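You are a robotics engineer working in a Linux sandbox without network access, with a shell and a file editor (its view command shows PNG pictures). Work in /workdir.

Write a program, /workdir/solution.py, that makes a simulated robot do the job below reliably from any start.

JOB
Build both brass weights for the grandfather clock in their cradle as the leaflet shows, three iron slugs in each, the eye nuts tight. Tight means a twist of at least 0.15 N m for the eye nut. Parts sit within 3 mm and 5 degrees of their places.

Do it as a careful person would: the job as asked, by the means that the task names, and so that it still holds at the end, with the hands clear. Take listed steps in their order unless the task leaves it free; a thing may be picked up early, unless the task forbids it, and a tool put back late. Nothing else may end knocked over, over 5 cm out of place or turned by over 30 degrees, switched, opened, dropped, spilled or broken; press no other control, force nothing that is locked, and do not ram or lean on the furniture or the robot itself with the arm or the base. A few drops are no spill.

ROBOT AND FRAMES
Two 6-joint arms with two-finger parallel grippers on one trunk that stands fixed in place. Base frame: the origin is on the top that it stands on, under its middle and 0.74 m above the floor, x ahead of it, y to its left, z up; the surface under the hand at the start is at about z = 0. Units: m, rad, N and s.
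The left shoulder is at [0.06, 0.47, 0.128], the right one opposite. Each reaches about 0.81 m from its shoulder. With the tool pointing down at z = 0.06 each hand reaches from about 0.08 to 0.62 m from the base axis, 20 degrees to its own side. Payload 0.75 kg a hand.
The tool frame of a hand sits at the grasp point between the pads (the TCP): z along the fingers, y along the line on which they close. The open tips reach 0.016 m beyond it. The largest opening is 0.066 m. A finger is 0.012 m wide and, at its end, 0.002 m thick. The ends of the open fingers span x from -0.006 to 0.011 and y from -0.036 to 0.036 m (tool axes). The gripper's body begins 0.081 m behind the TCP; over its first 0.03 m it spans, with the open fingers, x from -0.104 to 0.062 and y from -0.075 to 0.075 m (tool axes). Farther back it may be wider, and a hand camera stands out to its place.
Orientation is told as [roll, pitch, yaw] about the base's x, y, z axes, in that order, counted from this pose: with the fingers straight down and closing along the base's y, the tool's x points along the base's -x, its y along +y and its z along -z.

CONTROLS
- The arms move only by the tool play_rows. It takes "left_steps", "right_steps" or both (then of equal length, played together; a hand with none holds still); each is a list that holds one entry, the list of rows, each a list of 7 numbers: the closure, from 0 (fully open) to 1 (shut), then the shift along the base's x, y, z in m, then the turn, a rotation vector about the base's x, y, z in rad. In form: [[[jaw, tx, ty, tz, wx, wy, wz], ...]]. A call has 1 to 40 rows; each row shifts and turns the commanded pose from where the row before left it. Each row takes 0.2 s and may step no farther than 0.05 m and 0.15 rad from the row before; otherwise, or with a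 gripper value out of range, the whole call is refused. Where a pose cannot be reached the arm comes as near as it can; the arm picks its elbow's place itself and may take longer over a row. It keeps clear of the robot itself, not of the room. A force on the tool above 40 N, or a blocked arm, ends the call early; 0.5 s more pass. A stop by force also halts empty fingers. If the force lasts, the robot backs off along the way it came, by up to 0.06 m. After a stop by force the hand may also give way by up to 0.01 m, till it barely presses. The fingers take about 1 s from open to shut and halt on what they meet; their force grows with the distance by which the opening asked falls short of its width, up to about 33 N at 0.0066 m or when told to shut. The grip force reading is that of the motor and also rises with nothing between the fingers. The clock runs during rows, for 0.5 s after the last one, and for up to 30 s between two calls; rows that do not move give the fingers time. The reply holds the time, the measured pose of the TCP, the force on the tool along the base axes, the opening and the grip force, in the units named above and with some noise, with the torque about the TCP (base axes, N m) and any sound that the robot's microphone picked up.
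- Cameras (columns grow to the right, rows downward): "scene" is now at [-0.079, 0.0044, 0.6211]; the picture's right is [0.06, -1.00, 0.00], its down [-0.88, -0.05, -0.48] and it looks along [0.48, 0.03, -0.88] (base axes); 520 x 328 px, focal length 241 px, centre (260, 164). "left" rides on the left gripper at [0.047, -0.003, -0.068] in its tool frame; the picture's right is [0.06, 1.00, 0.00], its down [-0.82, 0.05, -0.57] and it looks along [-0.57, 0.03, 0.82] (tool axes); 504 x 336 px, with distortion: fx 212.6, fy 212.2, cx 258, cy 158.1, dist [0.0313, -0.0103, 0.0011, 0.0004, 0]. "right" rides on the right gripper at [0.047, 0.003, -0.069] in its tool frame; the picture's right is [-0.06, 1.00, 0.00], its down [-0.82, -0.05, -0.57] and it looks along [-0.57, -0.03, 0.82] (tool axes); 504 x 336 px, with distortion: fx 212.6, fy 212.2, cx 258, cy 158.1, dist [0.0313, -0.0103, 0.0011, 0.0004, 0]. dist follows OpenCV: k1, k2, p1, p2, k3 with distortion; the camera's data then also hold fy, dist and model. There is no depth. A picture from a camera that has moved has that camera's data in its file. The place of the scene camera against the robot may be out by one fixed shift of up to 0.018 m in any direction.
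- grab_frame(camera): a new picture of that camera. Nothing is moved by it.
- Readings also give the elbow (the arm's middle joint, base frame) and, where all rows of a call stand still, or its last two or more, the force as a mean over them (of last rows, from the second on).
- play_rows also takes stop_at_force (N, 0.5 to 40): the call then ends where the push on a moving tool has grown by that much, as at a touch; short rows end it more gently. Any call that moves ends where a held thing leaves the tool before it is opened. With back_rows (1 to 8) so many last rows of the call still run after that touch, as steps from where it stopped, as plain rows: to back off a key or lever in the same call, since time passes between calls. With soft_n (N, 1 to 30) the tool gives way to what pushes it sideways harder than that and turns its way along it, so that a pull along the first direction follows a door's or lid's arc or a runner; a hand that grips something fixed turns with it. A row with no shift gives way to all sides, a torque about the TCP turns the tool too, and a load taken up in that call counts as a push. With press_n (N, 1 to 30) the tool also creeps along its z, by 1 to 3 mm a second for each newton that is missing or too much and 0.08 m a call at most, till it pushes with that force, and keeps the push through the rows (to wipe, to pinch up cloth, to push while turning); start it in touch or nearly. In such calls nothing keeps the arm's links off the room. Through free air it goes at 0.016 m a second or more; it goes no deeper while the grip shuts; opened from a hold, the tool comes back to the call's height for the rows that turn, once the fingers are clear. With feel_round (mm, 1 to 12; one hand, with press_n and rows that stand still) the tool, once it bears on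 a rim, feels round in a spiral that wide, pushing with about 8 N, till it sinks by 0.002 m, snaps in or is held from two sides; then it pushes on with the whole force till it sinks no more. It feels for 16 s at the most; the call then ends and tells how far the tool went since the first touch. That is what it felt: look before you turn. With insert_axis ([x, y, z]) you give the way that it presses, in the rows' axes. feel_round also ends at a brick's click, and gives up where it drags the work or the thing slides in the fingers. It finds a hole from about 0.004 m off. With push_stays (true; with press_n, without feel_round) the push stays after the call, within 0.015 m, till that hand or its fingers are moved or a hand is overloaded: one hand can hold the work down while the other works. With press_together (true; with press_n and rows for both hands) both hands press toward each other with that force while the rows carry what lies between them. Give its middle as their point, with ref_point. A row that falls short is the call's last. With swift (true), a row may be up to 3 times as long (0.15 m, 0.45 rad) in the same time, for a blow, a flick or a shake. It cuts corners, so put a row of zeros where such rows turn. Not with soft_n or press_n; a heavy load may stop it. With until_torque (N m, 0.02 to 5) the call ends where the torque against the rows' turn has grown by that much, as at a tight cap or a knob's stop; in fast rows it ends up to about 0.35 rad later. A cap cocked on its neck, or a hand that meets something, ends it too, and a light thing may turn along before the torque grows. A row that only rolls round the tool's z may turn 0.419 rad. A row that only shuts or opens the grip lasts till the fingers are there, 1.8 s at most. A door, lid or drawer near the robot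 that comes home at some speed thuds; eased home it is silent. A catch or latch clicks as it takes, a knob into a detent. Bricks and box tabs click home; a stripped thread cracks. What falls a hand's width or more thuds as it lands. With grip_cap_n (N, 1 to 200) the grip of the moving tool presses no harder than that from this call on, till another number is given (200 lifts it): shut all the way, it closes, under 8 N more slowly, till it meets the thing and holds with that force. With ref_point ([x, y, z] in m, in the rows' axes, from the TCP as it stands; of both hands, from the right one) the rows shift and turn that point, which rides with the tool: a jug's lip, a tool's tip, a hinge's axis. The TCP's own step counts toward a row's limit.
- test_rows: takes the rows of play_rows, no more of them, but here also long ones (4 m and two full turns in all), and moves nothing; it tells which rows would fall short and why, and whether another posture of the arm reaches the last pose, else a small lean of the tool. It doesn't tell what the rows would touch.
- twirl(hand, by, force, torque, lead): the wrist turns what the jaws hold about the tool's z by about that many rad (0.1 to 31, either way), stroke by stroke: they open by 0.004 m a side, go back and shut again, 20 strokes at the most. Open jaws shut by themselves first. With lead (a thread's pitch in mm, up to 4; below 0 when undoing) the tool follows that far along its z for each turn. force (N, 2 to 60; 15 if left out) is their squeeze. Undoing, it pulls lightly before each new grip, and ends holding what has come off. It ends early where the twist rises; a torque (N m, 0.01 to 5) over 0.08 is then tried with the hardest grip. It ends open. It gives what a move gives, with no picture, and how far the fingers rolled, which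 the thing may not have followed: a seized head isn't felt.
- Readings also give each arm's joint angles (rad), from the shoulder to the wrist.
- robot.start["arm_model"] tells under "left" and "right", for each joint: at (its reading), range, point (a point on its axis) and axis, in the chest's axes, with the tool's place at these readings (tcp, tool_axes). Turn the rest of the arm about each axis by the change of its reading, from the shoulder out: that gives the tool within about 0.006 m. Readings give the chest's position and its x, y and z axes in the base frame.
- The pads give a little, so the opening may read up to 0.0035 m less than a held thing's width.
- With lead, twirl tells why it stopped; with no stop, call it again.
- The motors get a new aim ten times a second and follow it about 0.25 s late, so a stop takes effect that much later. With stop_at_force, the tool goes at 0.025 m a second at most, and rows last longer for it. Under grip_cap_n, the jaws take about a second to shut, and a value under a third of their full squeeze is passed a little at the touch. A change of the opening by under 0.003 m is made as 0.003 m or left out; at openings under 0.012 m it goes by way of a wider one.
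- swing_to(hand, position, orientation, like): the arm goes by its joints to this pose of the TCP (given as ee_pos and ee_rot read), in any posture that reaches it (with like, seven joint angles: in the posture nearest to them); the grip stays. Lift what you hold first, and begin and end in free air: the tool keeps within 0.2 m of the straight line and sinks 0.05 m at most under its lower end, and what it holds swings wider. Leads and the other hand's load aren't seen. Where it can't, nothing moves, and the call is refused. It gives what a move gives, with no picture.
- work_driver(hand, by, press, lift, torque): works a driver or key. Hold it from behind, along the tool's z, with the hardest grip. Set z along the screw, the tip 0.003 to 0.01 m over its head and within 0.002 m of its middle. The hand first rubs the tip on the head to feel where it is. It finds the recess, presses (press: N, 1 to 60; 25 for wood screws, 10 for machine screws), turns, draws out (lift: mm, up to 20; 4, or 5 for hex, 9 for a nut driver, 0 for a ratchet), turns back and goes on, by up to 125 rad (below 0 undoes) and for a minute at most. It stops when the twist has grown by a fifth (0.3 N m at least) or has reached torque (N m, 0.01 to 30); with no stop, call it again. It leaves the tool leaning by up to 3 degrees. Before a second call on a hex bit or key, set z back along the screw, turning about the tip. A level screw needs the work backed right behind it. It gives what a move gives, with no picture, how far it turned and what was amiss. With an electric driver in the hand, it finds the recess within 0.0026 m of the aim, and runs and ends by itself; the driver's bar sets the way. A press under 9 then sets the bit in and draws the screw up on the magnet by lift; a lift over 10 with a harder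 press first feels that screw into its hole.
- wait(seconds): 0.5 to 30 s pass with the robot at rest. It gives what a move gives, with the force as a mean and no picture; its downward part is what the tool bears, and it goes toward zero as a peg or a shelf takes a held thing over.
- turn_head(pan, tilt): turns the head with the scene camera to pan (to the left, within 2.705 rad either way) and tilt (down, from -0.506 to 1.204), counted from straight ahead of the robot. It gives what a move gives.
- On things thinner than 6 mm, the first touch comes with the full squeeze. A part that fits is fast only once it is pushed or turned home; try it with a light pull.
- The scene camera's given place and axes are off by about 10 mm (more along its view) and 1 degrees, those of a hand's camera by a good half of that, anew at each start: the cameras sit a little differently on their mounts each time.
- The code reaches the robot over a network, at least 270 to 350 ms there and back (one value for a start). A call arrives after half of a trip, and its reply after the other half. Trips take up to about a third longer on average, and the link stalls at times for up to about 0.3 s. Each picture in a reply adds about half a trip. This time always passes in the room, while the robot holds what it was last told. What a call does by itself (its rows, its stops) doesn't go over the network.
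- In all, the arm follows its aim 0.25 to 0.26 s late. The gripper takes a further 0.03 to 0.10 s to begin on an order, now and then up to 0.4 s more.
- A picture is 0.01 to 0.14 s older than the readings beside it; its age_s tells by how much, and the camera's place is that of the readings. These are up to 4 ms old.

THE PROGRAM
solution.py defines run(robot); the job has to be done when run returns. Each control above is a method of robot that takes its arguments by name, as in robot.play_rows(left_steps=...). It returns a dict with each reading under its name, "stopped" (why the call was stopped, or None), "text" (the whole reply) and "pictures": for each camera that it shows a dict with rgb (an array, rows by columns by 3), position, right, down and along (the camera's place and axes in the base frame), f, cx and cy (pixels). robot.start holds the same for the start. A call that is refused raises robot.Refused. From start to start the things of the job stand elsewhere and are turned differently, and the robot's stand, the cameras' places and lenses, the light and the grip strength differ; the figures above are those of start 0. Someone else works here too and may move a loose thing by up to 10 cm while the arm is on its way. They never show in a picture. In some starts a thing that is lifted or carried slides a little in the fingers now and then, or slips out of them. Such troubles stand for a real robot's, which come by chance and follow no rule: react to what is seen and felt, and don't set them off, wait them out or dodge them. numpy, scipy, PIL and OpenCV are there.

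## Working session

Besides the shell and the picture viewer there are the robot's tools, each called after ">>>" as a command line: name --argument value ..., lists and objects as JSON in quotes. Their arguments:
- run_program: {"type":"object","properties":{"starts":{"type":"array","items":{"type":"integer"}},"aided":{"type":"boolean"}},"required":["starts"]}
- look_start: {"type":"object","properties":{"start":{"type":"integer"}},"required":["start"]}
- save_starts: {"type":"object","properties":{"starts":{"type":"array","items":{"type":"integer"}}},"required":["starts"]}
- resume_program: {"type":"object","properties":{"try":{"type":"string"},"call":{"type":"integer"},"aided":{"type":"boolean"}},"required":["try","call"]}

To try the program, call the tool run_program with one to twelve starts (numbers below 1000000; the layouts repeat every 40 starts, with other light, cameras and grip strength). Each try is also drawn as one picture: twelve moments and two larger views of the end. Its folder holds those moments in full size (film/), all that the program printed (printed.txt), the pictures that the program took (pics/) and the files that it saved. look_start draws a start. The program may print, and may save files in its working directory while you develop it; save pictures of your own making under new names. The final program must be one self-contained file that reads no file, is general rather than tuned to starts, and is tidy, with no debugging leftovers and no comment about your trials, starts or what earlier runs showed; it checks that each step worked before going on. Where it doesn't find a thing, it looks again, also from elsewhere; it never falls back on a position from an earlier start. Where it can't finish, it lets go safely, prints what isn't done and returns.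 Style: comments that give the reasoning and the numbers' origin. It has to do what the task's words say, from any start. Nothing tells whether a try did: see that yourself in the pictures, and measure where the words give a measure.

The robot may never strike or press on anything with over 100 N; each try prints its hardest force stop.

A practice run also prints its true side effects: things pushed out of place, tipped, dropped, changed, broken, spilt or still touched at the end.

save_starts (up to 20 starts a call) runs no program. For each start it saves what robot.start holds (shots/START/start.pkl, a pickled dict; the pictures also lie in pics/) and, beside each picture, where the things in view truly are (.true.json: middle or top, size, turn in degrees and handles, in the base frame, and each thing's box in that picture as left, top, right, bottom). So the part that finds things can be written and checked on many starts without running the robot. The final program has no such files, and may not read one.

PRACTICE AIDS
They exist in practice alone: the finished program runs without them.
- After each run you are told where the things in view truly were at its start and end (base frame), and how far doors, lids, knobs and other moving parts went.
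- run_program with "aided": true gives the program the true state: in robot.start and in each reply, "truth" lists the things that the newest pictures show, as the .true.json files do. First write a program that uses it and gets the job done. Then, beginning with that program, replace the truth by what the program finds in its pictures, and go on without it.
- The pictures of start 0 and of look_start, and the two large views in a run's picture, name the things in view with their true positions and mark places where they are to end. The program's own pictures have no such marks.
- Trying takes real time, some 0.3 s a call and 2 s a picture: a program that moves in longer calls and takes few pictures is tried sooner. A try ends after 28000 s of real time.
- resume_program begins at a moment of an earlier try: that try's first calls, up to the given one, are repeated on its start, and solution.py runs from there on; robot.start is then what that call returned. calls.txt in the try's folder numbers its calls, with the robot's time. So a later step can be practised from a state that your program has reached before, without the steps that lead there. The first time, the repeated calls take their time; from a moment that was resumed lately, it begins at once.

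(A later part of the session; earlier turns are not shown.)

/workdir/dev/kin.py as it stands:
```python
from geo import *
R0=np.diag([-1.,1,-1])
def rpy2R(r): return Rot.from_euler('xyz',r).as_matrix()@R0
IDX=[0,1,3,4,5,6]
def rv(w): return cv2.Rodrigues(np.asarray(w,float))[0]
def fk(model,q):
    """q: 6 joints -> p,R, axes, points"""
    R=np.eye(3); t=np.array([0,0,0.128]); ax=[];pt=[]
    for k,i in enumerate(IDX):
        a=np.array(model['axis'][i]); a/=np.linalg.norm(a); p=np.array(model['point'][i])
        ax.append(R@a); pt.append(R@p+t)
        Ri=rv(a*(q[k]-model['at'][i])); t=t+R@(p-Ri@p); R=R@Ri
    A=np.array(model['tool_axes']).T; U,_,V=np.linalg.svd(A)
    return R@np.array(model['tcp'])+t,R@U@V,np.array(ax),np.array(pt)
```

```bash
cd /workdir; cat src/20_shapes.py; cat dev/base5.py
```

```text
# -------------------------------------------------------------------- shapes
# Sizes were measured in close pictures. Every part is a stack of cylinders
# (radius, from, to) along its own z, with the origin in the middle of its foot.
BODY = {
    "spindle": [(0.010, 0.0, 0.014), (0.0285, 0.014, 0.022), (0.003, 0.022, 0.175)],
    "slug": [(0.0245, 0.0, 0.042)],
    "shell": [(0.028, 0.0, 0.138)],
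    "top": [(0.0285, 0.0, 0.015)],
    "nut": [(0.0105, 0.0, 0.015), (0.0145, 0.015, 0.042)],
}
WEIGHT = {"spindle": 1.2, "slug": 5.7, "shell": 1.2, "top": 1.5, "nut": 0.4}  # N
CRADLE = np.array([0.083, 0.228, 0.024])
SOCKET_OFFSET = 0.06  # each socket from the cradle's middle, along its length
BOARD = np.array([0.072, 0.170, 0.018])
LEAFLET = np.array([0.193, 0.42, 0.265])
# The leaflet's steps: what goes on, and how high its foot ends above the table.
STEPS = [("spindle", 0.010), ("slug", 0.033), ("slug", 0.075), ("slug", 0.117),
         ("shell", 0.029), ("top", 0.161), ("nut", 0.176)]
ROD_TIP = 0.185
FULL_OPENING = 0.066


class Solid:
    """A box, or a cylinder along its own z, given by its half sizes."""

    def __init__(self, centre, half, R=np.eye(3), cylinder=False):
        self.centre, self.half = np.array(centre, float), np.array(half, float)
        self.R, self.cylinder = R, cylinder

    def distance(self, points):
        local = np.abs((points - self.centre) @ self.R)
        if self.cylinder:
            local[..., 0] = np.hypot(local[..., 0], local[..., 1])
            local[..., 1] = 0
        over = local - self.half
        x, y, z = over[..., 0], over[..., 1], over[..., 2]
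        outside = np.maximum(x, 0)**2 + np.maximum(y, 0)**2 + np.maximum(z, 0)**2
        return np.sqrt(outside) + np.minimum(np.maximum(np.maximum(x, y), z), 0)


def post(x, y, radius, height, R=np.eye(3)):
    return Solid(np.array([x, y, 0]) + R[:, 2] * height / 2, (radius, radius, height / 2), R, True)


# The camera mast leans back from the origin to the head at (-0.08, 0, 0.62).
MAST = [post(0, 0, 0.055, 0.03), post(0, 0, 0.035, 0.72, turn(1, -0.128))]
# The robot stops short of its own arm bases, so they are drawn generously.
ARM_BASES = [post(0.06, y, r, h) for y in (-0.47, 0.47) for r, h in ((0.085, 0.17), (0.12, 0.03))]


class Part:
    """One of the fourteen parts, with the place and axes of its foot."""

    def __init__(self, kind, p, R=np.eye(3)):
        self.kind, self.p, self.R = kind, np.array(p, float), R

    @property
    def upright(self):
        return self.R[2, 2] > 0.97

    @property
    def middle(self):
        return self.p + self.R[:, 2] * BODY[self.kind][-1][2] / 2

    def solids(self):
        return [Solid(self.p + self.R[:, 2] * (a + b) / 2, (r, r, (b - a) / 2), self.R, True)
                for r, a, b in BODY[self.kind]]

    def spheres(self):
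        """Spheres (x, y, z, radius) that cover the part."""
        rows = []
        for r, a, b in BODY[self.kind]:
            n = int(np.ceil((b - a) / 0.025))
            for z in a + (b - a) * (np.arange(n) + 0.5) / n:
                rows.append([*(self.p + self.R[:, 2] * z), np.hypot(r, (b - a) / n / 2)])
        return np.array(rows)

    def seen_from(self, p, R):
        """The same part in the frame with origin p and axes R."""
        return Part(self.kind, (self.p - p) @ R, R.T @ self.R)

    def carried_by(self, p, R):
        return Part(self.kind, p + R @ self.p, R @ self.R)


def hand_spheres(opening):
    """Spheres in the tool frame: the wedge-shaped fingers first, then the rail,
    the camera, the finger motor and the wrist."""
    rows = []
    for z in (0.013, 0.006, -0.003, -0.014, -0.028, -0.045, -0.065):
        r = min(0.003 + 0.18 * (0.016 - z), 0.0135)
        rows += [(0.001 + i * r, j * (opening / 2 + r), z, 1.15 * r)
                 for i in (-1, 1) for j in (-1, 1)]
    rows += [(0, y, -0.092, 0.026) for y in (-0.054, -0.02, 0.02, 0.054)]
    rows += [(0.052, 0, -0.076, 0.013), (0.04, 0, -0.10, 0.02)]
    rows += [(x, y, -0.119, 0.024) for x in (-0.068, -0.091) for y in (-0.012, 0.012)]
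    rows += [(0, 0, z, 0.037) for z in (-0.125, -0.16, -0.195)]
    return np.array(rows)


FINGER_SPHERES = 28
HAND_SPHERES = len(hand_spheres(0))


def arm_spheres(shoulder, q, in_tool):
    """Centres (..., n, 3) and radii: spheres given in the tool frame, then the
    forearm's and the upper arm's."""
    elbow, wrist, p, R = links(shoulder, q)
    along = np.linspace(0.15, 1, 7)[:, None]
    fore = wrist[..., None, :] + along * (elbow - wrist)[..., None, :]
    upper = elbow[..., None, :] + along[:3] * (shoulder - elbow)[..., None, :]
    hand = p[..., None, :] + in_tool[:, :3] @ np.swapaxes(R, -1, -2)
    return np.concatenate([hand, fore, upper], -2), np.r_[in_tool[:, 3], [0.042] * 7, [0.05] * 3]


def gaps(centres, radii, solids):
    """Distance of each sphere from the nearest solid, exact up to 0.06 m."""
    best = np.full(centres.shape[:-1], 1.0)
    for solid in solids:
        box = np.abs(solid.R) @ solid.half + 0.06 + radii.max()
        near = (np.abs(centres - solid.centre) < box).all(-1)
        best[near] = np.minimum(best[near], solid.distance(centres[near]))
    return best - radii

import pickle
np.set_printoptions(precision=4,suppress=True,linewidth=220)
D=rad
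STIFFNESS=np.array([43,265,227,10,37,10.]); FRICTION=np.array([3,6,4,1,1,1])*1e-3
LOG=[];MLOG=[]
class Arm:
    def __init__(s,robot,side,jaw=0.):
        s.robot=robot; s.side=side; k=-1 if side=='left' else 1
        s.sign=np.array([k,1,1,k,1,k]); s.shoulder=np.array([0.06,-0.47*k,0.128])
        s.offset=s.sign*{'left':D([2.77,0.48,-0.47,-5.77,-1.89,-0.19]),'right':D([-1.7,-0.27,-0.15,2.33,2.42,4.2])}[side]
        Arm.reply=robot.start; s.jaw=jaw; s.load=0.; s.band=np.zeros(6); s.trim=np.zeros(6); s.kick=1.
        s.sync()
    def get(s,n): return Arm.reply[s.side+'_'+n]
    def sync(s):
        Arm.reply=s.robot.swing_to(hand=s.side,position=list(s.get('ee_pos')),orientation=list(s.get('ee_rot')),like=list(s.get('joint angles'))) if (a:=s.read) is not None else None
        s.aim=a; s.want=s.q; s.trim=np.zeros(6)
    @property
    def read(s): return inverse(s.shoulder,np.array(s.get('ee_pos')),Rotation.from_euler('xyz',s.get('ee_rot')).as_matrix()@FINGERS_DOWN)
    @property
    def q(s): return s.read+s.offset
    @property
    def p(s): return forward(s.shoulder,s.q)[0]
    @property
    def R(s): return forward(s.shoulder,s.q)[1]
    @property
    def F(s): return np.array(s.get('ft_force'))
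    def ik(s,p,R):
        q=inverse(s.shoulder,np.array(p,float),R); assert np.isfinite(q).all(),p; return q
    def send(s,aims,still=1,tag='',**kw):
        rows=[]; p0,R0=forward(s.shoulder,s.aim)
        for a in aims:
            p1,R1=forward(s.shoulder,a); d=p1-p0; w=to_rotvec(R1@R0.T); n=int(max(1,np.ceil(norm(d)/0.049),np.ceil(norm(w)/0.149)))
            rows+=[[float(x) for x in (s.jaw,*(d/n),*(w/n))]]*n; p0,R0=p1,R1; s.aim=a
        rows+=[[s.jaw,0,0,0,0,0,0]]*still
        for i in range(0,len(rows),40):
            Arm.reply=s.robot.play_rows(**{s.side+'_steps':[rows[i:i+40]]},**kw)
            extra=[x for x in Arm.reply['text'].split('\n') if not x.startswith(('clock','left_','right_','chest','head','left joints','right joints','stops so','hardest'))]
            if extra: print('  !!',s.side,Arm.reply['clock'],extra)
            if 'now the measured' in Arm.reply['text']: s.aim=s.read; s.want=s.q; s.trim[:]=0; break
        MLOG.append((s.side,tag,s.aim.copy(),s.read,s.want-s.offset,np.r_[s.F,s.get('wrist_torque')],s.load,Arm.reply['clock']))
    def follow(s,path,still=1,**kw):
        aims=[]; prev=s.q
        for q in path:
            d=q-prev; prev=q
            s.band+=(np.sign(d)-s.band)*np.minimum(1,np.abs(d)/0.012)*s.kick
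            aims.append(q-s.offset+jacobian(s.shoulder,q)[2]*s.load/STIFFNESS+FRICTION*s.band+s.trim)
        s.want=path[-1]; s.send(aims,still,**kw)
    def swing(s,q1,step=0.09,still=2,**kw):
        q0=s.q; n=int(np.ceil(np.abs(q1-q0).max()/step))+1; s.trim=np.zeros(6)
        s.follow([q0+(q1-q0)*t for t in np.arange(1,n+1)/n],still,**kw)
    def go(s,p,R=None,step=0.03,gain=1.,**kw):
        q0=s.q; p0,Ra=forward(s.shoulder,q0)
        if R is None: R=forward(s.shoulder,s.want)[1]
        s.trim=s.trim+s.want-q0
        d=np.array(p,float)-p0; w=to_rotvec(R@Ra.T); d[:2]*=gain; w*=gain
        n=int(max(1,np.ceil(norm(d)/step),np.ceil(norm(w)/0.1)))
        s.follow([s.ik(p0+d*t,from_rotvec(w*t)@Ra) for t in np.arange(1,n+1)/n],**kw)
    def by(s,d,**kw): s.go(s.p+d,**kw)
    def sink(s,P,R,step=0.003,free=None,maxlag=0.03,gain=1.,quiet=False):
        lag=0; out=[]
        for i in range(60):
            p=s.p
            if p[2]<P[2]+0.0005: break
            dz=min(step,p[2]-P[2]+0.0003)
            xy=P[:2] if free is None or p[2]>free else p[:2]
            s.go(np.r_[xy,p[2]-dz],R,gain=gain,tag='sink')
            got=p[2]-s.p[2]; lag=max(0,lag+dz-got) if got<0.6*dz else 0
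            out.append(np.r_[(s.p-P)*1000,s.F[2]])
            if lag>maxlag: break
        if not quiet: print('  sink',' '.join('%.1f,%.1f,%.1f|%.1f'%tuple(o) for o in out))
        return np.array(out)
    def grip(s,j,n=1,**kw): s.jaw=j; s.send([],n,**kw)
    def roll(s,a,rate=0.4,still=1,**kw):
        n=int(np.ceil(abs(a)/rate)); z=forward(s.shoulder,s.aim)[1][:,2]
        Arm.reply=s.robot.play_rows(**{s.side+'_steps':[[[s.jaw,0,0,0,*[float(x) for x in z*a/n]]]*n+[[s.jaw,0,0,0,0,0,0]]*still]},**kw)
        s.aim=s.aim+np.r_[0,0,0,0,0,a]; s.want=s.want+np.r_[0,0,0,0,0,a]
        extra=[x for x in Arm.reply['text'].split('\n') if not x.startswith(('clock','left_','right_','chest','head','left joints','right joints','stops so','hardest'))]
        if extra: print('  !!',s.side,extra)
        if 'now the measured' in Arm.reply['text']: s.aim=s.read; s.want=s.q; s.trim[:]=0
    def pic(s,name,save=True):
        g=s.robot.grab_frame(camera=s.side); P=g['pictures'][s.side]
        LOG.append((name,s.side,P,{k:v for k,v in Arm.reply.items() if k not in('pictures','text','truth')},g.get('truth'),s.load))
        if save: cv2.imwrite(name+'.png',P['rgb'][:,:,::-1])
        s.seen=g.get('truth'); return P
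    def view(s,X,az,elev,dist):
        R=attitude(az,D(55)-elev); a=R@[-0.574,0,0.818]
        return s.ik(np.array(X)-a*dist-R@[0.047,0,-0.068],R)
    def find(s,name,near):
        T=[t for t in (s.seen or []) if t['name']==name]
        if T: return min(T,key=lambda t:norm(np.array(t['centre'])-near))
def run(robot):
    try: main(robot)
    finally: pickle.dump(LOG,open('log.pkl','wb')); pickle.dump(MLOG,open('mlog.pkl','wb'))
```

```bash
cd /workdir; cat dev/geo.py dev/fit.py dev/sheet.py tools_truth.py; cat dev/an10.py
```

```text
import numpy as np, cv2, pickle
from scipy.spatial.transform import Rotation as Rot
np.set_printoptions(precision=4,suppress=True,linewidth=200)
def campose(P):
    R=np.array([P['right'],P['down'],P['along']]).T
    U,_,Vt=np.linalg.svd(R); return np.array(P['position'],float),U@Vt
def intr(P):
    K=np.array([[P['f'],0,P['cx']],[0,P.get('fy',P['f']),P['cy']],[0,0,1.]])
    return K,np.array(P.get('dist',np.zeros(5)),float)
def proj(P,X,pose=None):
    t,R=pose or campose(P); K,d=intr(P)
    c=(np.atleast_2d(X)-t)@R
    x=c[:,0]/c[:,2]; y=c[:,1]/c[:,2]; r2=x*x+y*y
    k=1+d[0]*r2+d[1]*r2*r2+d[4]*r2**3
    xd=x*k+2*d[2]*x*y+d[3]*(r2+2*x*x); yd=y*k+d[2]*(r2+2*y*y)+2*d[3]*x*y
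    uv=np.c_[K[0,0]*xd+K[0,2],K[1,1]*yd+K[1,2]]
    uv[(c[:,2]<0.01)|(r2>2.6)]=np.nan
    return uv
def circ(c,r,z,n=48):
    a=np.arange(n)*2*np.pi/n
    return np.c_[c[0]+r*np.cos(a),c[1]+r*np.sin(a),np.full(n,z)]
PROF={'iron slug':[(0.0243,0),(0.0243,0.042)],'brass shell':[(0.028,0),(0.028,0.138)],'brass top':[(0.0285,0.004),(0.0285,0.010)],'weight spindle':[(0.0285,0.014),(0.0285,0.019)]}
def draw(P,things,pose=None,s=2):
    m=cv2.resize(P['rgb'][:,:,::-1],None,fx=s,fy=s,interpolation=cv2.INTER_CUBIC)
    for t in things:
        for r,z in PROF.get(t['name'],[]):
            uv=proj(P,circ(t['centre'],r,z),pose)
            if np.isfinite(uv).all(): cv2.polylines(m,[np.int32(((uv+.5)*s-.5)*16)],True,(255,0,255),1,cv2.LINE_AA,4)
    return m
from kin import *
from scipy.optimize import least_squares
SH={'left':np.array([0.06,0.47,0.128]),'right':np.array([0.06,-0.47,0.128])}
def fk2(side,q):
    s=-1 if side=='left' else 1
    axes=[(0,0,s),(0,1,0),(0,1,0),(0,0,s),(0,1,0),(0,0,s)]
    offs=[(0,0,0),(0.05955,0,0.3),(0,0,0.3),(0,0,0),(0,0,0),(0,0,0.1998)]
    R=np.eye(3); p=SH[side].copy(); A=[];Pp=[]
    for a,o,x in zip(axes,offs,q):
        A.append(R@a); Pp.append(p.copy()); R=R@rv(np.array(a)*x); p=p+R@o
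    return p,R,np.array(A),np.array(Pp)
def chroma(rgb,s=0.8):
    f=cv2.GaussianBlur(rgb.astype(np.float32),(0,0),s)+4
    a=np.log(f[...,1]/f[...,0]); b=np.log(f[...,1]/f[...,2])
    m=(a>0.08)&(a+b>0.3)&(b<0.6)&(f[...,1]>35)
    if m.mean()>0.02: a0,b0=np.median(a[m]),np.median(b[m])
    else: a0,b0=0.2,0.25
    return a-a0,b-b0,f[...,1]/ (np.median(f[...,1][m]) if m.mean()>0.02 else 128)
def samp(img,uv):
    return cv2.remap(img,uv[...,0].astype(np.float32),uv[...,1].astype(np.float32),cv2.INTER_CUBIC,borderMode=cv2.BORDER_REPLICATE)
def hull(P,pose,X):
    uv=proj(P,X,pose)
    if not np.isfinite(uv).all(): return None
    idx=cv2.convexHull(uv.astype(np.float32),returnPoints=False)[:,0]
    pts=[];ns=[]
    c=uv[idx].mean(0)
    for i,j in zip(idx,np.roll(idx,-1)):
        d=uv[j]-uv[i]; L=np.hypot(*d)
        if L<1e-3: continue
        n=np.array([d[1],-d[0]])/L
        if n@(uv[i]-c)<0:n=-n
        k=max(1,int(L/3))
        for t in (np.arange(k)+.5)/k: pts.append(X[i]+(X[j]-X[i])*t); ns.append(n)
    return np.array(pts),np.array(ns)
def find_edges(img,tab,uv,n,reach):
    s=np.arange(-reach-3,reach+3.01,0.5)
    g=uv[:,None]+n[:,None]*s[None,:,None]
    tg=np.c_[-n[:,1],n[:,0]][:,None]
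    v=(samp(img,g)+samp(img,g+tg)+samp(img,g-tg))/3; t=samp(tab,g)
    d=np.linalg.norm(v[:,2:]-v[:,:-2],axis=2)[:,5:-5]
    # table outside, not inside
    sc=d*np.clip(t[:,12:],0,1)*np.clip(1-t[:,:-12],0,1)
    k=np.clip(sc.argmax(1),1,sc.shape[1]-2); r=np.arange(len(k))
    for _ in range(2): k=np.clip(k+(d[r,k+1]>d[r,k])*1-(d[r,k-1]>d[r,k])*1,1,sc.shape[1]-2)
    a,b,c=d[r,k-1],d[r,k],d[r,k+1]
    off=s[6:-6][k]+0.5*np.clip((a-c)/(2*(a-2*b+c)-1e-6),-1,1)
    ok=(sc[r,k]>5)&(uv[:,0]>4)&(uv[:,0]<499)&(uv[:,1]>4)&(uv[:,1]<331)
    return off,ok
import sys, cv2, numpy as np
def sheet(files,out,cols=2,scale=2,rot=False,crop=None):
    ims=[]
    for f in files:
        m=cv2.imread(f)
        if crop: m=m[crop[1]:crop[3],crop[0]:crop[2]]
        if rot: m=m[::-1,::-1]
        m=cv2.resize(m,None,fx=scale,fy=scale,interpolation=cv2.INTER_CUBIC)
        cv2.putText(m,f.split('/')[-1][:-4],(5,18),0,0.55,(0,255,255),1)
        ims.append(m)
    h=max(m.shape[0] for m in ims); w=max(m.shape[1] for m in ims)
    R=(len(ims)+cols-1)//cols
    W=np.zeros((R*h,cols*w,3),np.uint8)
    for i,m in enumerate(ims): W[(i//cols)*h:(i//cols)*h+m.shape[0],(i%cols)*w:(i%cols)*w+m.shape[1]]=m
    cv2.imwrite(out,W)
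if __name__=='__main__':
    import argparse
    a=argparse.ArgumentParser(); a.add_argument('out'); a.add_argument('dir'); a.add_argument('names',nargs='+'); a.add_argument('-c',type=int,default=2); a.add_argument('-s',type=float,default=1.5); a.add_argument('-r',action='store_true'); a.add_argument('--crop',type=int,nargs=4)
    a=a.parse_args(); sheet([f'{a.dir}/{n}.png' for n in a.names],a.out,a.c,a.s,a.r,a.crop)
import json, pickle, numpy as np
def things(s):
    out=[]
    for c in ('scene','left','right'):
        t=json.load(open(f'/workdir/shots/{s}/pics/000_{c}.true.json'))
        for th in t['things']:
            if not any(o['name']==th['name'] and np.allclose(o['centre'],th['centre'],atol=2e-3) for o in out): out.append(th)
    return out
import sys; sys.path.insert(0,'dev')
from fit import *
res=pickle.load(open('dev/an1.pkl','rb'))
for st in (0,13,29):
  for side in ('left','right'):
    V=[v for v in res[st,side][1] if len(set(v['e'][3]))>=2]; pre={}
    for v in V:
        p,R,_,_=fk2(side,v['q']); t,Rc=campose(v['P']); pre[id(v)]=(R.T@(t-p),R.T@Rc)
    for base in (1e-7,0.01):
        S=np.r_[[0.04]*6,[0.006]*3,[0.01]*3,[base]*3,[base]*2]
        def rr(a,v):
            mt,mR=pre[id(v)]; p2,R2,_,_=fk2(side,v['q']+a[:6]); B=rv(np.r_[a[15:17],0]); p2=B@(p2-SH[side])+SH[side]+a[12:15]; R2=B@R2
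            X,N,U,I=v['e']
            return np.nan_to_num(((proj(v['P'],X,(p2+R2@(mt+a[6:9]),R2@rv(a[9:12])@mR))-U)*N).sum(1))
        r=least_squares(lambda x:np.r_[np.concatenate([rr(x,v) for v in V]),x/S*0.4],np.r_[res[st,side][0],np.zeros(5)],loss='cauchy',x_scale=S,f_scale=0.7,max_nfev=25); a=r.x
        print(st,side[0],'med',np.median(abs(r.fun)).round(3),np.degrees(a[:6]).round(2),(a[6:9]*1000).round(1),np.degrees(a[9:12]).round(2),'base',(a[12:15]*1000).round(1),np.degrees(a[15:17]).round(2))
```

```bash
cd /workdir; cat solution.py | sed -n '/^def main/,$p'; cat dev/exp_stack.py | head -120; ls shots | head -50; ls shots/0; ls runs
```

```text
def main(robot):
    L=Arm(robot,'left'); A=Arm(robot,'right',0.3); rng=np.random.default_rng(1)
    L.swing(L.ik([0.25,0.42,0.3],attitude(D(-10),D(10))))
    R=attitude(D(20),0); P=np.array([0.23,-0.263,0.034])+heading(D(200))*0.004
    A.swing(A.ik(P+UP*0.14,R)); A.jaw=0.55; A.go(P+UP*0.04,R); A.go(P+UP*0.02,R); A.sink(P,R,step=0.002,quiet=True)
    A.grip(0.85); A.grip(1); A.load=0.4; A.go(P+UP*0.04,R); A.go(P+UP*0.28,R)
    def rnd(a,tilts,roll):
        while 1:
            p=np.array([rng.uniform(0.12,0.42),rng.uniform(-0.08,0.55)*np.sign(a.shoulder[1]),rng.uniform(0.27,0.36)])
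            R=attitude(bearing(p-a.shoulder)+rng.uniform(-1.2,1.2),D(rng.uniform(*tilts)))@turn(2,rng.uniform(-roll,roll))
            q=inverse(a.shoulder,p,R); w=links(a.shoulder,q)[1]
            if in_range(q) and norm((w-a.shoulder)[:2])>0.17 and w[0]>0.08 and abs(q[3])<1.8: return q
    for i in range(45):
        A.swing(rnd(A,(0,50),2.8),tag='probe'); A.pic(f'r{i}',False)
    res={}
    for i in range(8):
        q=rnd(A,(35,50),0); p,R=forward(A.shoulder,q)
        for kick,gain in ((1,1),(0,1),(0,0.6),(1,0.6)):
            A.kick=1; A.swing(q); A.go(p-UP*0.02,R); A.kick=kick
            o=A.sink(p-UP*0.04,R,step=0.002,gain=gain,quiet=True); P=p-UP*0.04+np.r_[heading(rng.uniform(0,7))[:2]*0.004,-0.014]
            o2=A.sink(P,R,step=0.002,gain=gain,quiet=True)
            res.setdefault((kick,gain),[]).append(np.r_[norm(o[-4:,:2],axis=1),norm(o2[-4:,:2],axis=1)])
    for k,v in res.items(): print(k,'rms',np.sqrt((np.array(v)**2).mean(0)).round(2),'max',np.array(v).max(0).round(1))
    A.kick=1; A.swing(A.ik([0.25,-0.42,0.3],attitude(D(10),D(10))))
    R=attitude(D(-50),D(42)); P=np.array([0.268,0.457,0.027])
    L.swing(L.ik(P+UP*0.2,R)); L.go(P+UP*0.04,R); L.go(P+UP*0.02,R); L.sink(P,R,step=0.002,quiet=True); L.grip(1); L.load=5.7; L.go(P+UP*0.04,R); L.go(P+UP*0.28,R)
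    for i in range(35):
        L.swing(rnd(L,(25,55),0.3),step=0.06,tag='probe'); L.pic(f'l{i}',False)
def stack(robot,L,Rr):
    S=SEAT['R']
    Rr.go([0.33,-0.3,0.3],tool(0.6,0.3)); Rr.swing(*Rr.view([0.28,-0.02,0.11],D(75),D(30),0.3))
    xy,yaw=(0.16,0.117),-7
    t=D(40); h=0.09
    azp=D(-68); az0=L.az(xy); az0+=((azp+D(yaw+1)-az0+D(45))%D(90))-D(45)
    R=tool(az0,t); P=np.r_[xy,h]; back=hv(az0)*0.045
    L.swing(P-back+UP*0.15,R); L.go(P-back,R); L.go(P-back*0.3,R); L.fine(P,R)
    L.grip(1); L.load=1.2; L.go(P+UP*0.13,R)
    R=tool(azp,D(40)); P=S+UP*h
    L.go(np.r_[S[:2],0.22],R); L.go(P+UP*0.04,R); L.go(P+UP*0.02,R); L.sink(P+UP*0.004,R); L.fine(P+UP*0.004,R)
    Rr.pic('sp_obs1'); t=Rr.show('weight spindle',S+UP*0.09)
    P[:2]+=S[:2]-t['centre'][:2]; L.fine(P+UP*0.003,R)
    L.sink(P-UP*0.02,R,step=0.002,free=P[2])
    L.load=0; L.by(UP*0.003); L.grip(0); L.by(UP*0.03); L.go(np.r_[S[:2],0.25],R)
    Rr.pic('sp_obs3'); Rr.show('weight spindle',S+UP*0.09)
    t=D(42)
    for k,(xy,az0) in enumerate([((0.175,0.237),-64),((0.257,0.262),-46),((0.162,0.009),-77)]):
        h=0.027; pick(L,xy,h,D(az0),t,5.7)
        R=tool(D(-50),t); P=np.r_[S[:2],0.185+h]
        d=align(L,Rr,'iron slug',P,R,S,f'sl{k}')
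        L.sink(P-UP*0.02,R,step=0.003,free=P[2]); zf=0.033+0.042*k+0.021-d[2]
        L.sink(np.r_[P[:2],zf+0.006],R,step=0.015,free=0,maxlag=0.015)
        L.sink(np.r_[P[:2],zf-0.01],R,step=0.003,free=1,maxlag=0.004)
        L.load=0; L.by(UP*0.002); L.grip(0)
        L.by(UP*0.03); L.go(np.r_[P[:2],0.25],R)
    L.go([0.25,0.2,0.32],tool(D(-60),D(20))); L.swing(*L.view([0.28,-0.08,0.17],D(-50),D(30),0.25))
    Rr.go([0.3,-0.25,0.33],tool(D(40),D(30)))
    h=0.115; pick(Rr,(0.429,-0.305),h,D(24),t,1.2,top=0.32,grip_cap_n=15)
    R=tool(D(55),t); P=np.r_[S[:2],0.159+h]
    Rr.go(P+UP*0.06,R)
    d=align(Rr,L,'brass shell',P,R,S,'sh')
    Rr.sink(P-UP*0.02,R,step=0.003,free=P[2]); zf=0.029+0.069-d[2]
    Rr.sink(np.r_[P[:2],zf+0.012],R,step=0.015,free=0,maxlag=0.015)
    Rr.sink(np.r_[P[:2],zf-0.01],R,step=0.002,free=1,maxlag=0.005)
    Rr.load=0; Rr.by(UP*0.003); Rr.grip(0); Rr.by(UP*0.03); Rr.go(np.r_[P[:2],0.25],R)
    h=0.023; pick(Rr,(0.351-0.004,-0.426-0.005),h,D(50),D(35),1.5,grip_cap_n=200)
    R=tool(D(55),D(35)); P=np.r_[S[:2],0.185+h]
    d=align(Rr,L,'brass top',P,R,S,'top')
    Rr.sink(P-UP*0.035,R,step=0.002,free=P[2],maxlag=0.005)
    Rr.load=0; Rr.by(UP*0.003); Rr.grip(0); Rr.by(UP*0.03); Rr.go(np.r_[P[:2],0.27],R)
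    L.pic('top_obs4'); L.show('brass top',S+UP*0.17); L.show('brass shell',S)
    print('CALLS',len(MLOG)+len(LOG))
0
1
10
11
12
13
14
15
16
17
18
19
2
20
21
22
23
24
25
26
27
28
29
3
30
31
32
33
34
35
36
37
38
39
4
5
6
7
8
9
pics
start.pkl
002_start1
004_start0
005_start0
006_start0
006_start13
006_start29
007_start0
008_start0
008_start13
009_start0
010_start0
011_start0
012_start0
013_start0
014_start0
015_start0
016_start0
017_start0
018_start0
019_start0
020_start0
021_start0
022_start0
023_start0
024_start0
025_start0
```

View /workdir/start0/pics/000_scene.png

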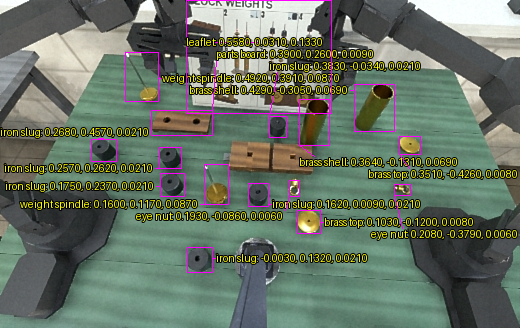

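```bash
cd /workdir; ls runs/006_start13 | head -60; python3 - <<'E'
import pickle,numpy as np,cv2
L=pickle.load(open('runs/006_start13/log.pkl','rb'))
print(len(L),[ (l[0],l[1]) for l in L][:40]); print(L[0][2].keys()); print(L[0][4][:3] if len(L[0])>4 else None)
ims=[l[2]['rgb'][::-1,::-1,::-1] for l in L[:12]]
cv2.imwrite('pics/s.png',np.vstack([np.hstack(ims[i*3:i*3+3]) for i in range(4)]))
E
```

```text
calls.txt
film
film.png
left00.png
left01.png
left02.png
left03.png
left04.png
left05.png
left06.png
left07.png
left08.png
left09.png
left10.png
left11.png
left12.png
left13.png
left14.png
left15.png
left16.png
left17.png
left18.png
log.pkl
pics
printed.txt
right00.png
right01.png
right02.png
right03.png
right04.png
right05.png
right06.png
right07.png
right08.png
right09.png
right10.png
right11.png
right12.png
right13.png
right14.png
right15.png
right16.png
right17.png
right18.png
scene.png
solution.py
39 [('scene', 'scene'), ('left00', 'left'), ('left01', 'left'), ('left02', 'left'), ('left03', 'left'), ('left04', 'left'), ('left05', 'left'), ('left06', 'left'), ('left07', 'left'), ('left08', 'left'), ('left09', 'left'), ('left10', 'left'), ('left11', 'left'), ('left12', 'left'), ('left13', 'left'), ('left14', 'left'), ('left15', 'left'), ('left16', 'left'), ('left17', 'left'), ('left18', 'left'), ('right00', 'right'), ('right01', 'right'), ('right02', 'right'), ('right03', 'right'), ('right04', 'right'), ('right05', 'right'), ('right06', 'right'), ('right07', 'right'), ('right08', 'right'), ('right09', 'right'), ('right10', 'right'), ('right11', 'right'), ('right12', 'right'), ('right13', 'right'), ('right14', 'right'), ('right15', 'right'), ('right16', 'right'), ('right17', 'right'), ('right18', 'right')]
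dict_keys(['position', 'right', 'down', 'along', 'f', 'cx', 'cy', 'age_s', 'rgb'])
[{'name': 'weight spindle', 'centre': [0.312, 0.073, 0.087], 'size': [0.057, 0.057, 0.175], 'yaw': 103.0, 'tilt': 0, 'foot_top_z': [0.0, 0.175]}, {'name': 'iron slug', 'centre': [0.099, 0.331, 0.021], 'size': [0.049, 0.049, 0.042], 'yaw': 42.0, 'tilt': 0, 'foot_top_z': [0.0, 0.042]}, {'name': 'iron slug', 'centre': [0.211, 0.081, 0.021], 'size': [0.049, 0.049, 0.042], 'yaw': 30.0, 'tilt': 0, 'foot_top_z': [0.0, 0.042]}]Traceback (most recent call last):
  File "<stdin>", line 5, in <module>
    return _nx.concatenate(arrs, 1, dtype=dtype, casting=casting)
           ~~~~~~~~~~~~~~~^^^^^^^^^^^^^^^^^^^^^^^^^^^^^^^^^^^^^^^
ValueError: all the input array dimensions except for the concatenation axis must match exactly, but along dimension 0, the array at index 0 has size 328 and the array at index 1 has size 336
```

View /workdir/pics/s.png

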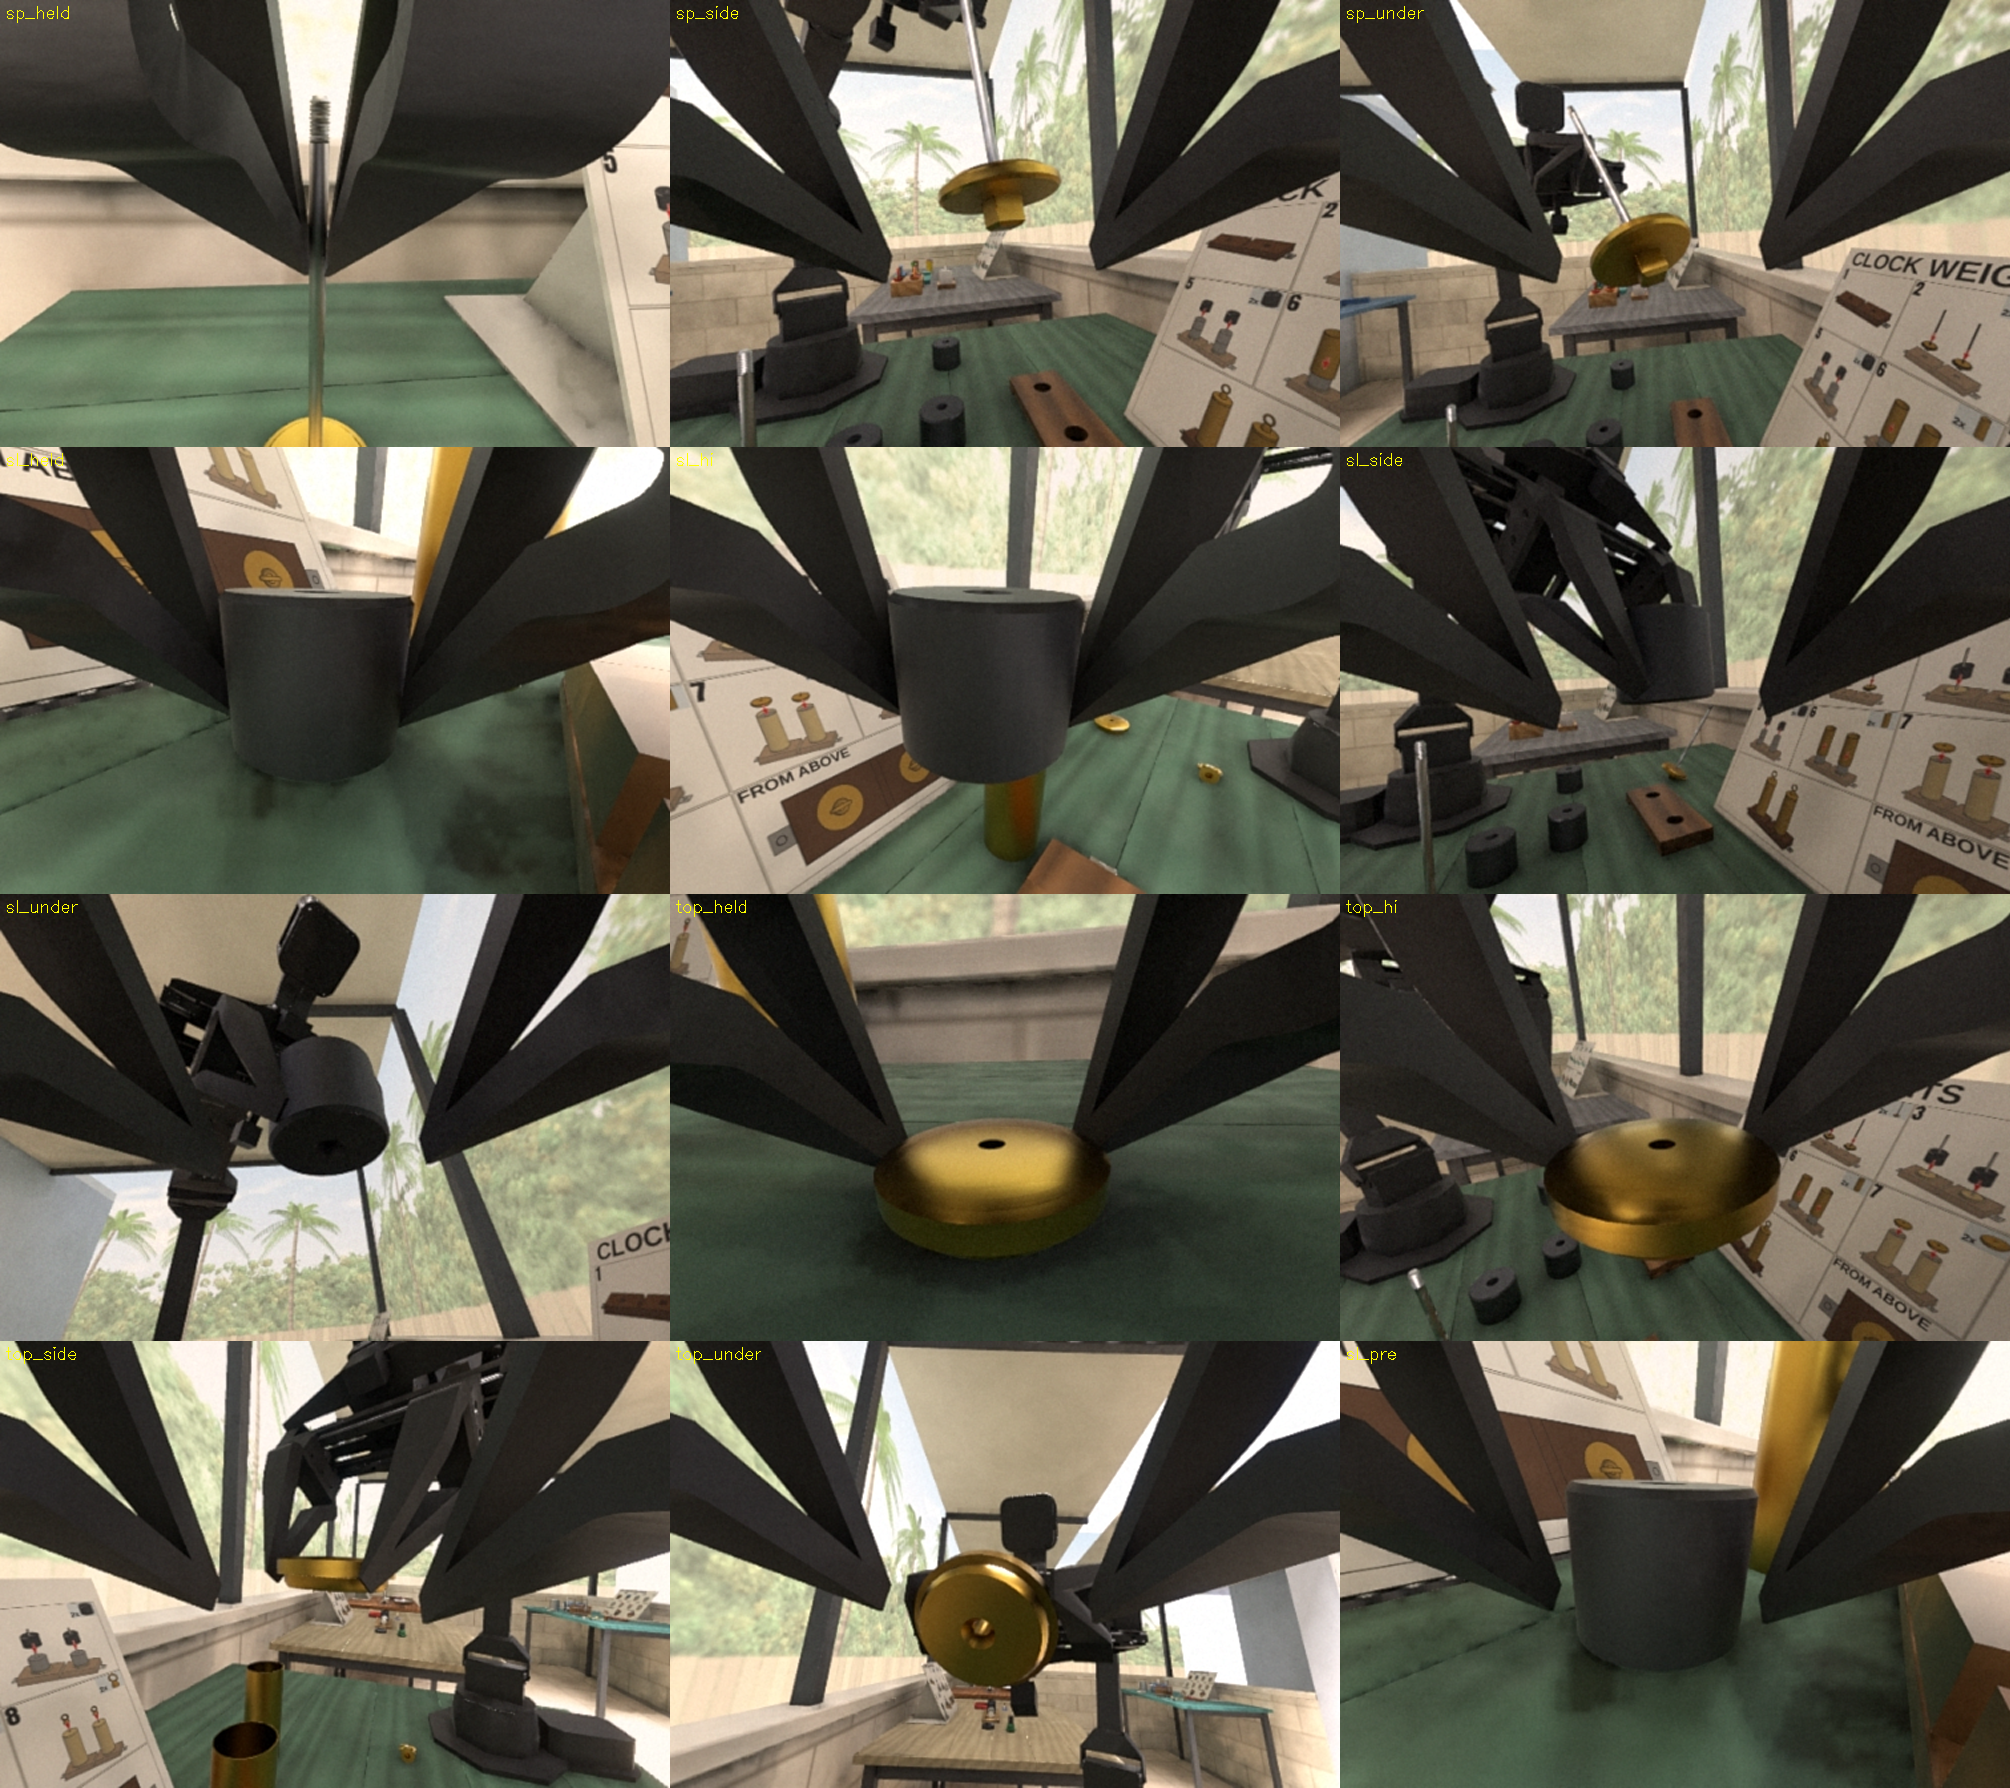

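```bash
cd /workdir; python3 - <<'E'
import pickle,numpy as np,cv2
L=pickle.load(open('runs/006_start13/log.pkl','rb'))
ims=[l[2]['rgb'][::-1,::-1,::-1] for l in L[1:7]+L[20:26]]
cv2.imwrite('pics/s.png',np.vstack([np.hstack(ims[i*3:i*3+3]) for i in range(4)]))
E
cat dev/an1.py | head -80
```

```text
import sys; sys.path.insert(0,'dev')
from fit import *
DIM=dict(sr=0.0243,sh=0.042,hr=0.028,tr=0.0285,t0=0.004,t1=0.010,d0=0.016,d1=0.021)
def body(t,D=DIM):
    c=t['centre']; n=t['name']
    if n=='iron slug': return np.vstack([circ(c,D['sr'],0,64),circ(c,D['sr'],D['sh'],64)])
    if n=='brass shell': return np.vstack([circ(c,D['hr'],0,64),circ(c,D['hr'],0.138,64)])
    if n=='brass top': return np.vstack([circ(c,D['tr'],D['t0'],64),circ(c,D['tr'],D['t1'],64)])
def model_pose(side,q,P,x):
    p,R,_,_=fk2(side,q); t,Rc=campose(P)
    mt=R.T@(t-p); mR=R.T@Rc
    p2,R2,_,_=fk2(side,q+x[:6])
    return p2+R2@(mt+x[6:9]),R2@rv(x[9:12])@mR
res={}
for st in (0,13,29):
    log=pickle.load(open(f'runs/006_start{st}/log.pkl','rb'))
    T=[]
    for l in log:
        for t in l[4]:
            if not any(o['centre']==t['centre'] for o in T): T.append(t)
    for side in ('left','right'):
        V=[]
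        for l in log:
            if l[1]!=side: continue
            P=l[2]; a,b,g=chroma(P['rgb']); q=np.array(l[3][side+'_joint angles'])[IDX]
            tab=np.exp(-(a/0.13)**4-(b/0.16)**4).astype(np.float32)
            br=((b-a>0.55)&(g>1.0)).astype(np.uint8); br=cv2.morphologyEx(br,cv2.MORPH_CLOSE,np.ones((7,7)))
            n,lab,stt,cen=cv2.connectedComponentsWithStats(br)
            bl=[cen[i] for i in range(1,n) if stt[i,4]>150 and stt[i,4]>0.55*stt[i,2]*stt[i,3] and stt[i,0]>1 and stt[i,1]>1 and stt[i,0]+stt[i,2]<503 and stt[i,1]+stt[i,3]<335]
            V.append(dict(P=P,q=q,tab=tab,img=P['rgb'].astype(np.float32),bl=np.array(bl).reshape(-1,2),name=l[0]))
        B=np.array([[*t['centre'][:2],0.01 if t['name']=='brass top' else 0.02] for t in T if t['name'] in('brass top','weight spindle')])
        x=np.zeros(12); sig=np.r_[[0.03]*6,[0.006]*3,[0.01]*3]
        for thr in (40,15,8):
            M=[]
            for v in V:
                uv=proj(v['P'],B,model_pose(side,v['q'],v['P'],x))
                for b in v['bl']:
                    d=np.nan_to_num(np.linalg.norm(uv-b,axis=1),nan=999)
                    if d.min()<thr: M.append((v,B[d.argmin()],b))
            f=lambda x:np.r_[np.concatenate([(proj(v['P'],X,model_pose(side,v['q'],v['P'],x))[0]-b)/2 for v,X,b in M]),x/sig]
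            x=least_squares(f,x,loss='soft_l1',x_scale=sig).x
        def collect(v,pose,reach):
            Xs=[];N=[];U=[];ID=[]
            for k,t in enumerate(T):
                X=body(t)
                if X is None: continue
                h=hull(v['P'],pose,X)
                if h is None: continue
                X,n=h; uv=proj(v['P'],X,pose); off,ok=find_edges(v['img'],v['tab'],uv,n,reach)
                if ok.sum()<12: continue
                Xs.append(X[ok]);N.append(n[ok]);U.append(uv[ok]+n[ok]*off[ok,None]);ID.append(np.full(ok.sum(),k))
            if not Xs: return None
            return np.vstack(Xs),np.vstack(N),np.vstack(U),np.concatenate(ID)
        for reach in (6,4,3):
            for v in V: v['e']=collect(v,model_pose(side,v['q'],v['P'],x),reach)
            W=[v for v in V if v['e'] is not None]
            f=lambda x:np.r_[np.concatenate([np.nan_to_num(((proj(v['P'],v['e'][0],model_pose(side,v['q'],v['P'],x))-v['e'][2])*v['e'][1]).sum(1)) for v in W]),x/sig*3]
            r=least_squares(f,x,loss='cauchy',x_scale=sig,f_scale=1.0); x=r.x
        print(st,side,'off deg',np.degrees(x[:6]).round(2),'mount mm',(x[6:9]*1000).round(1),np.degrees(x[9:]).round(2),'med res',np.median(abs(r.fun)).round(2))
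        for v in W:
            t0,R0_=model_pose(side,v['q'],v['P'],x); y=np.zeros(6); s6=np.r_[[0.003]*3,[0.01]*3]
            for reach in (5,3,2):
                e=collect(v,(t0+y[:3],rv(y[3:])@R0_),reach)
                if e is None: break
                f=lambda y:np.r_[np.nan_to_num(((proj(v['P'],e[0],(t0+y[:3],rv(y[3:])@R0_))-e[2])*e[1]).sum(1)),y/s6]
                r=least_squares(f,y,loss='cauchy',x_scale=s6,f_scale=0.5); y=r.x
            v['pose']=(t0+y[:3],rv(y[3:])@R0_); v['e']=e
            if e is not None and st==13: print('   ',v['name'],len(set(e[3])),len(e[3]),(y[:3]*1000).round(1),np.degrees(y[3:]).round(2),np.median(abs(r.fun)).round(2))
        res[st,side]=(x,[{k:v[k] for k in('P','q','e','pose','name')} for v in W if v['e'] is not None],T)
pickle.dump(res,open('dev/an1.pkl','wb'))
```

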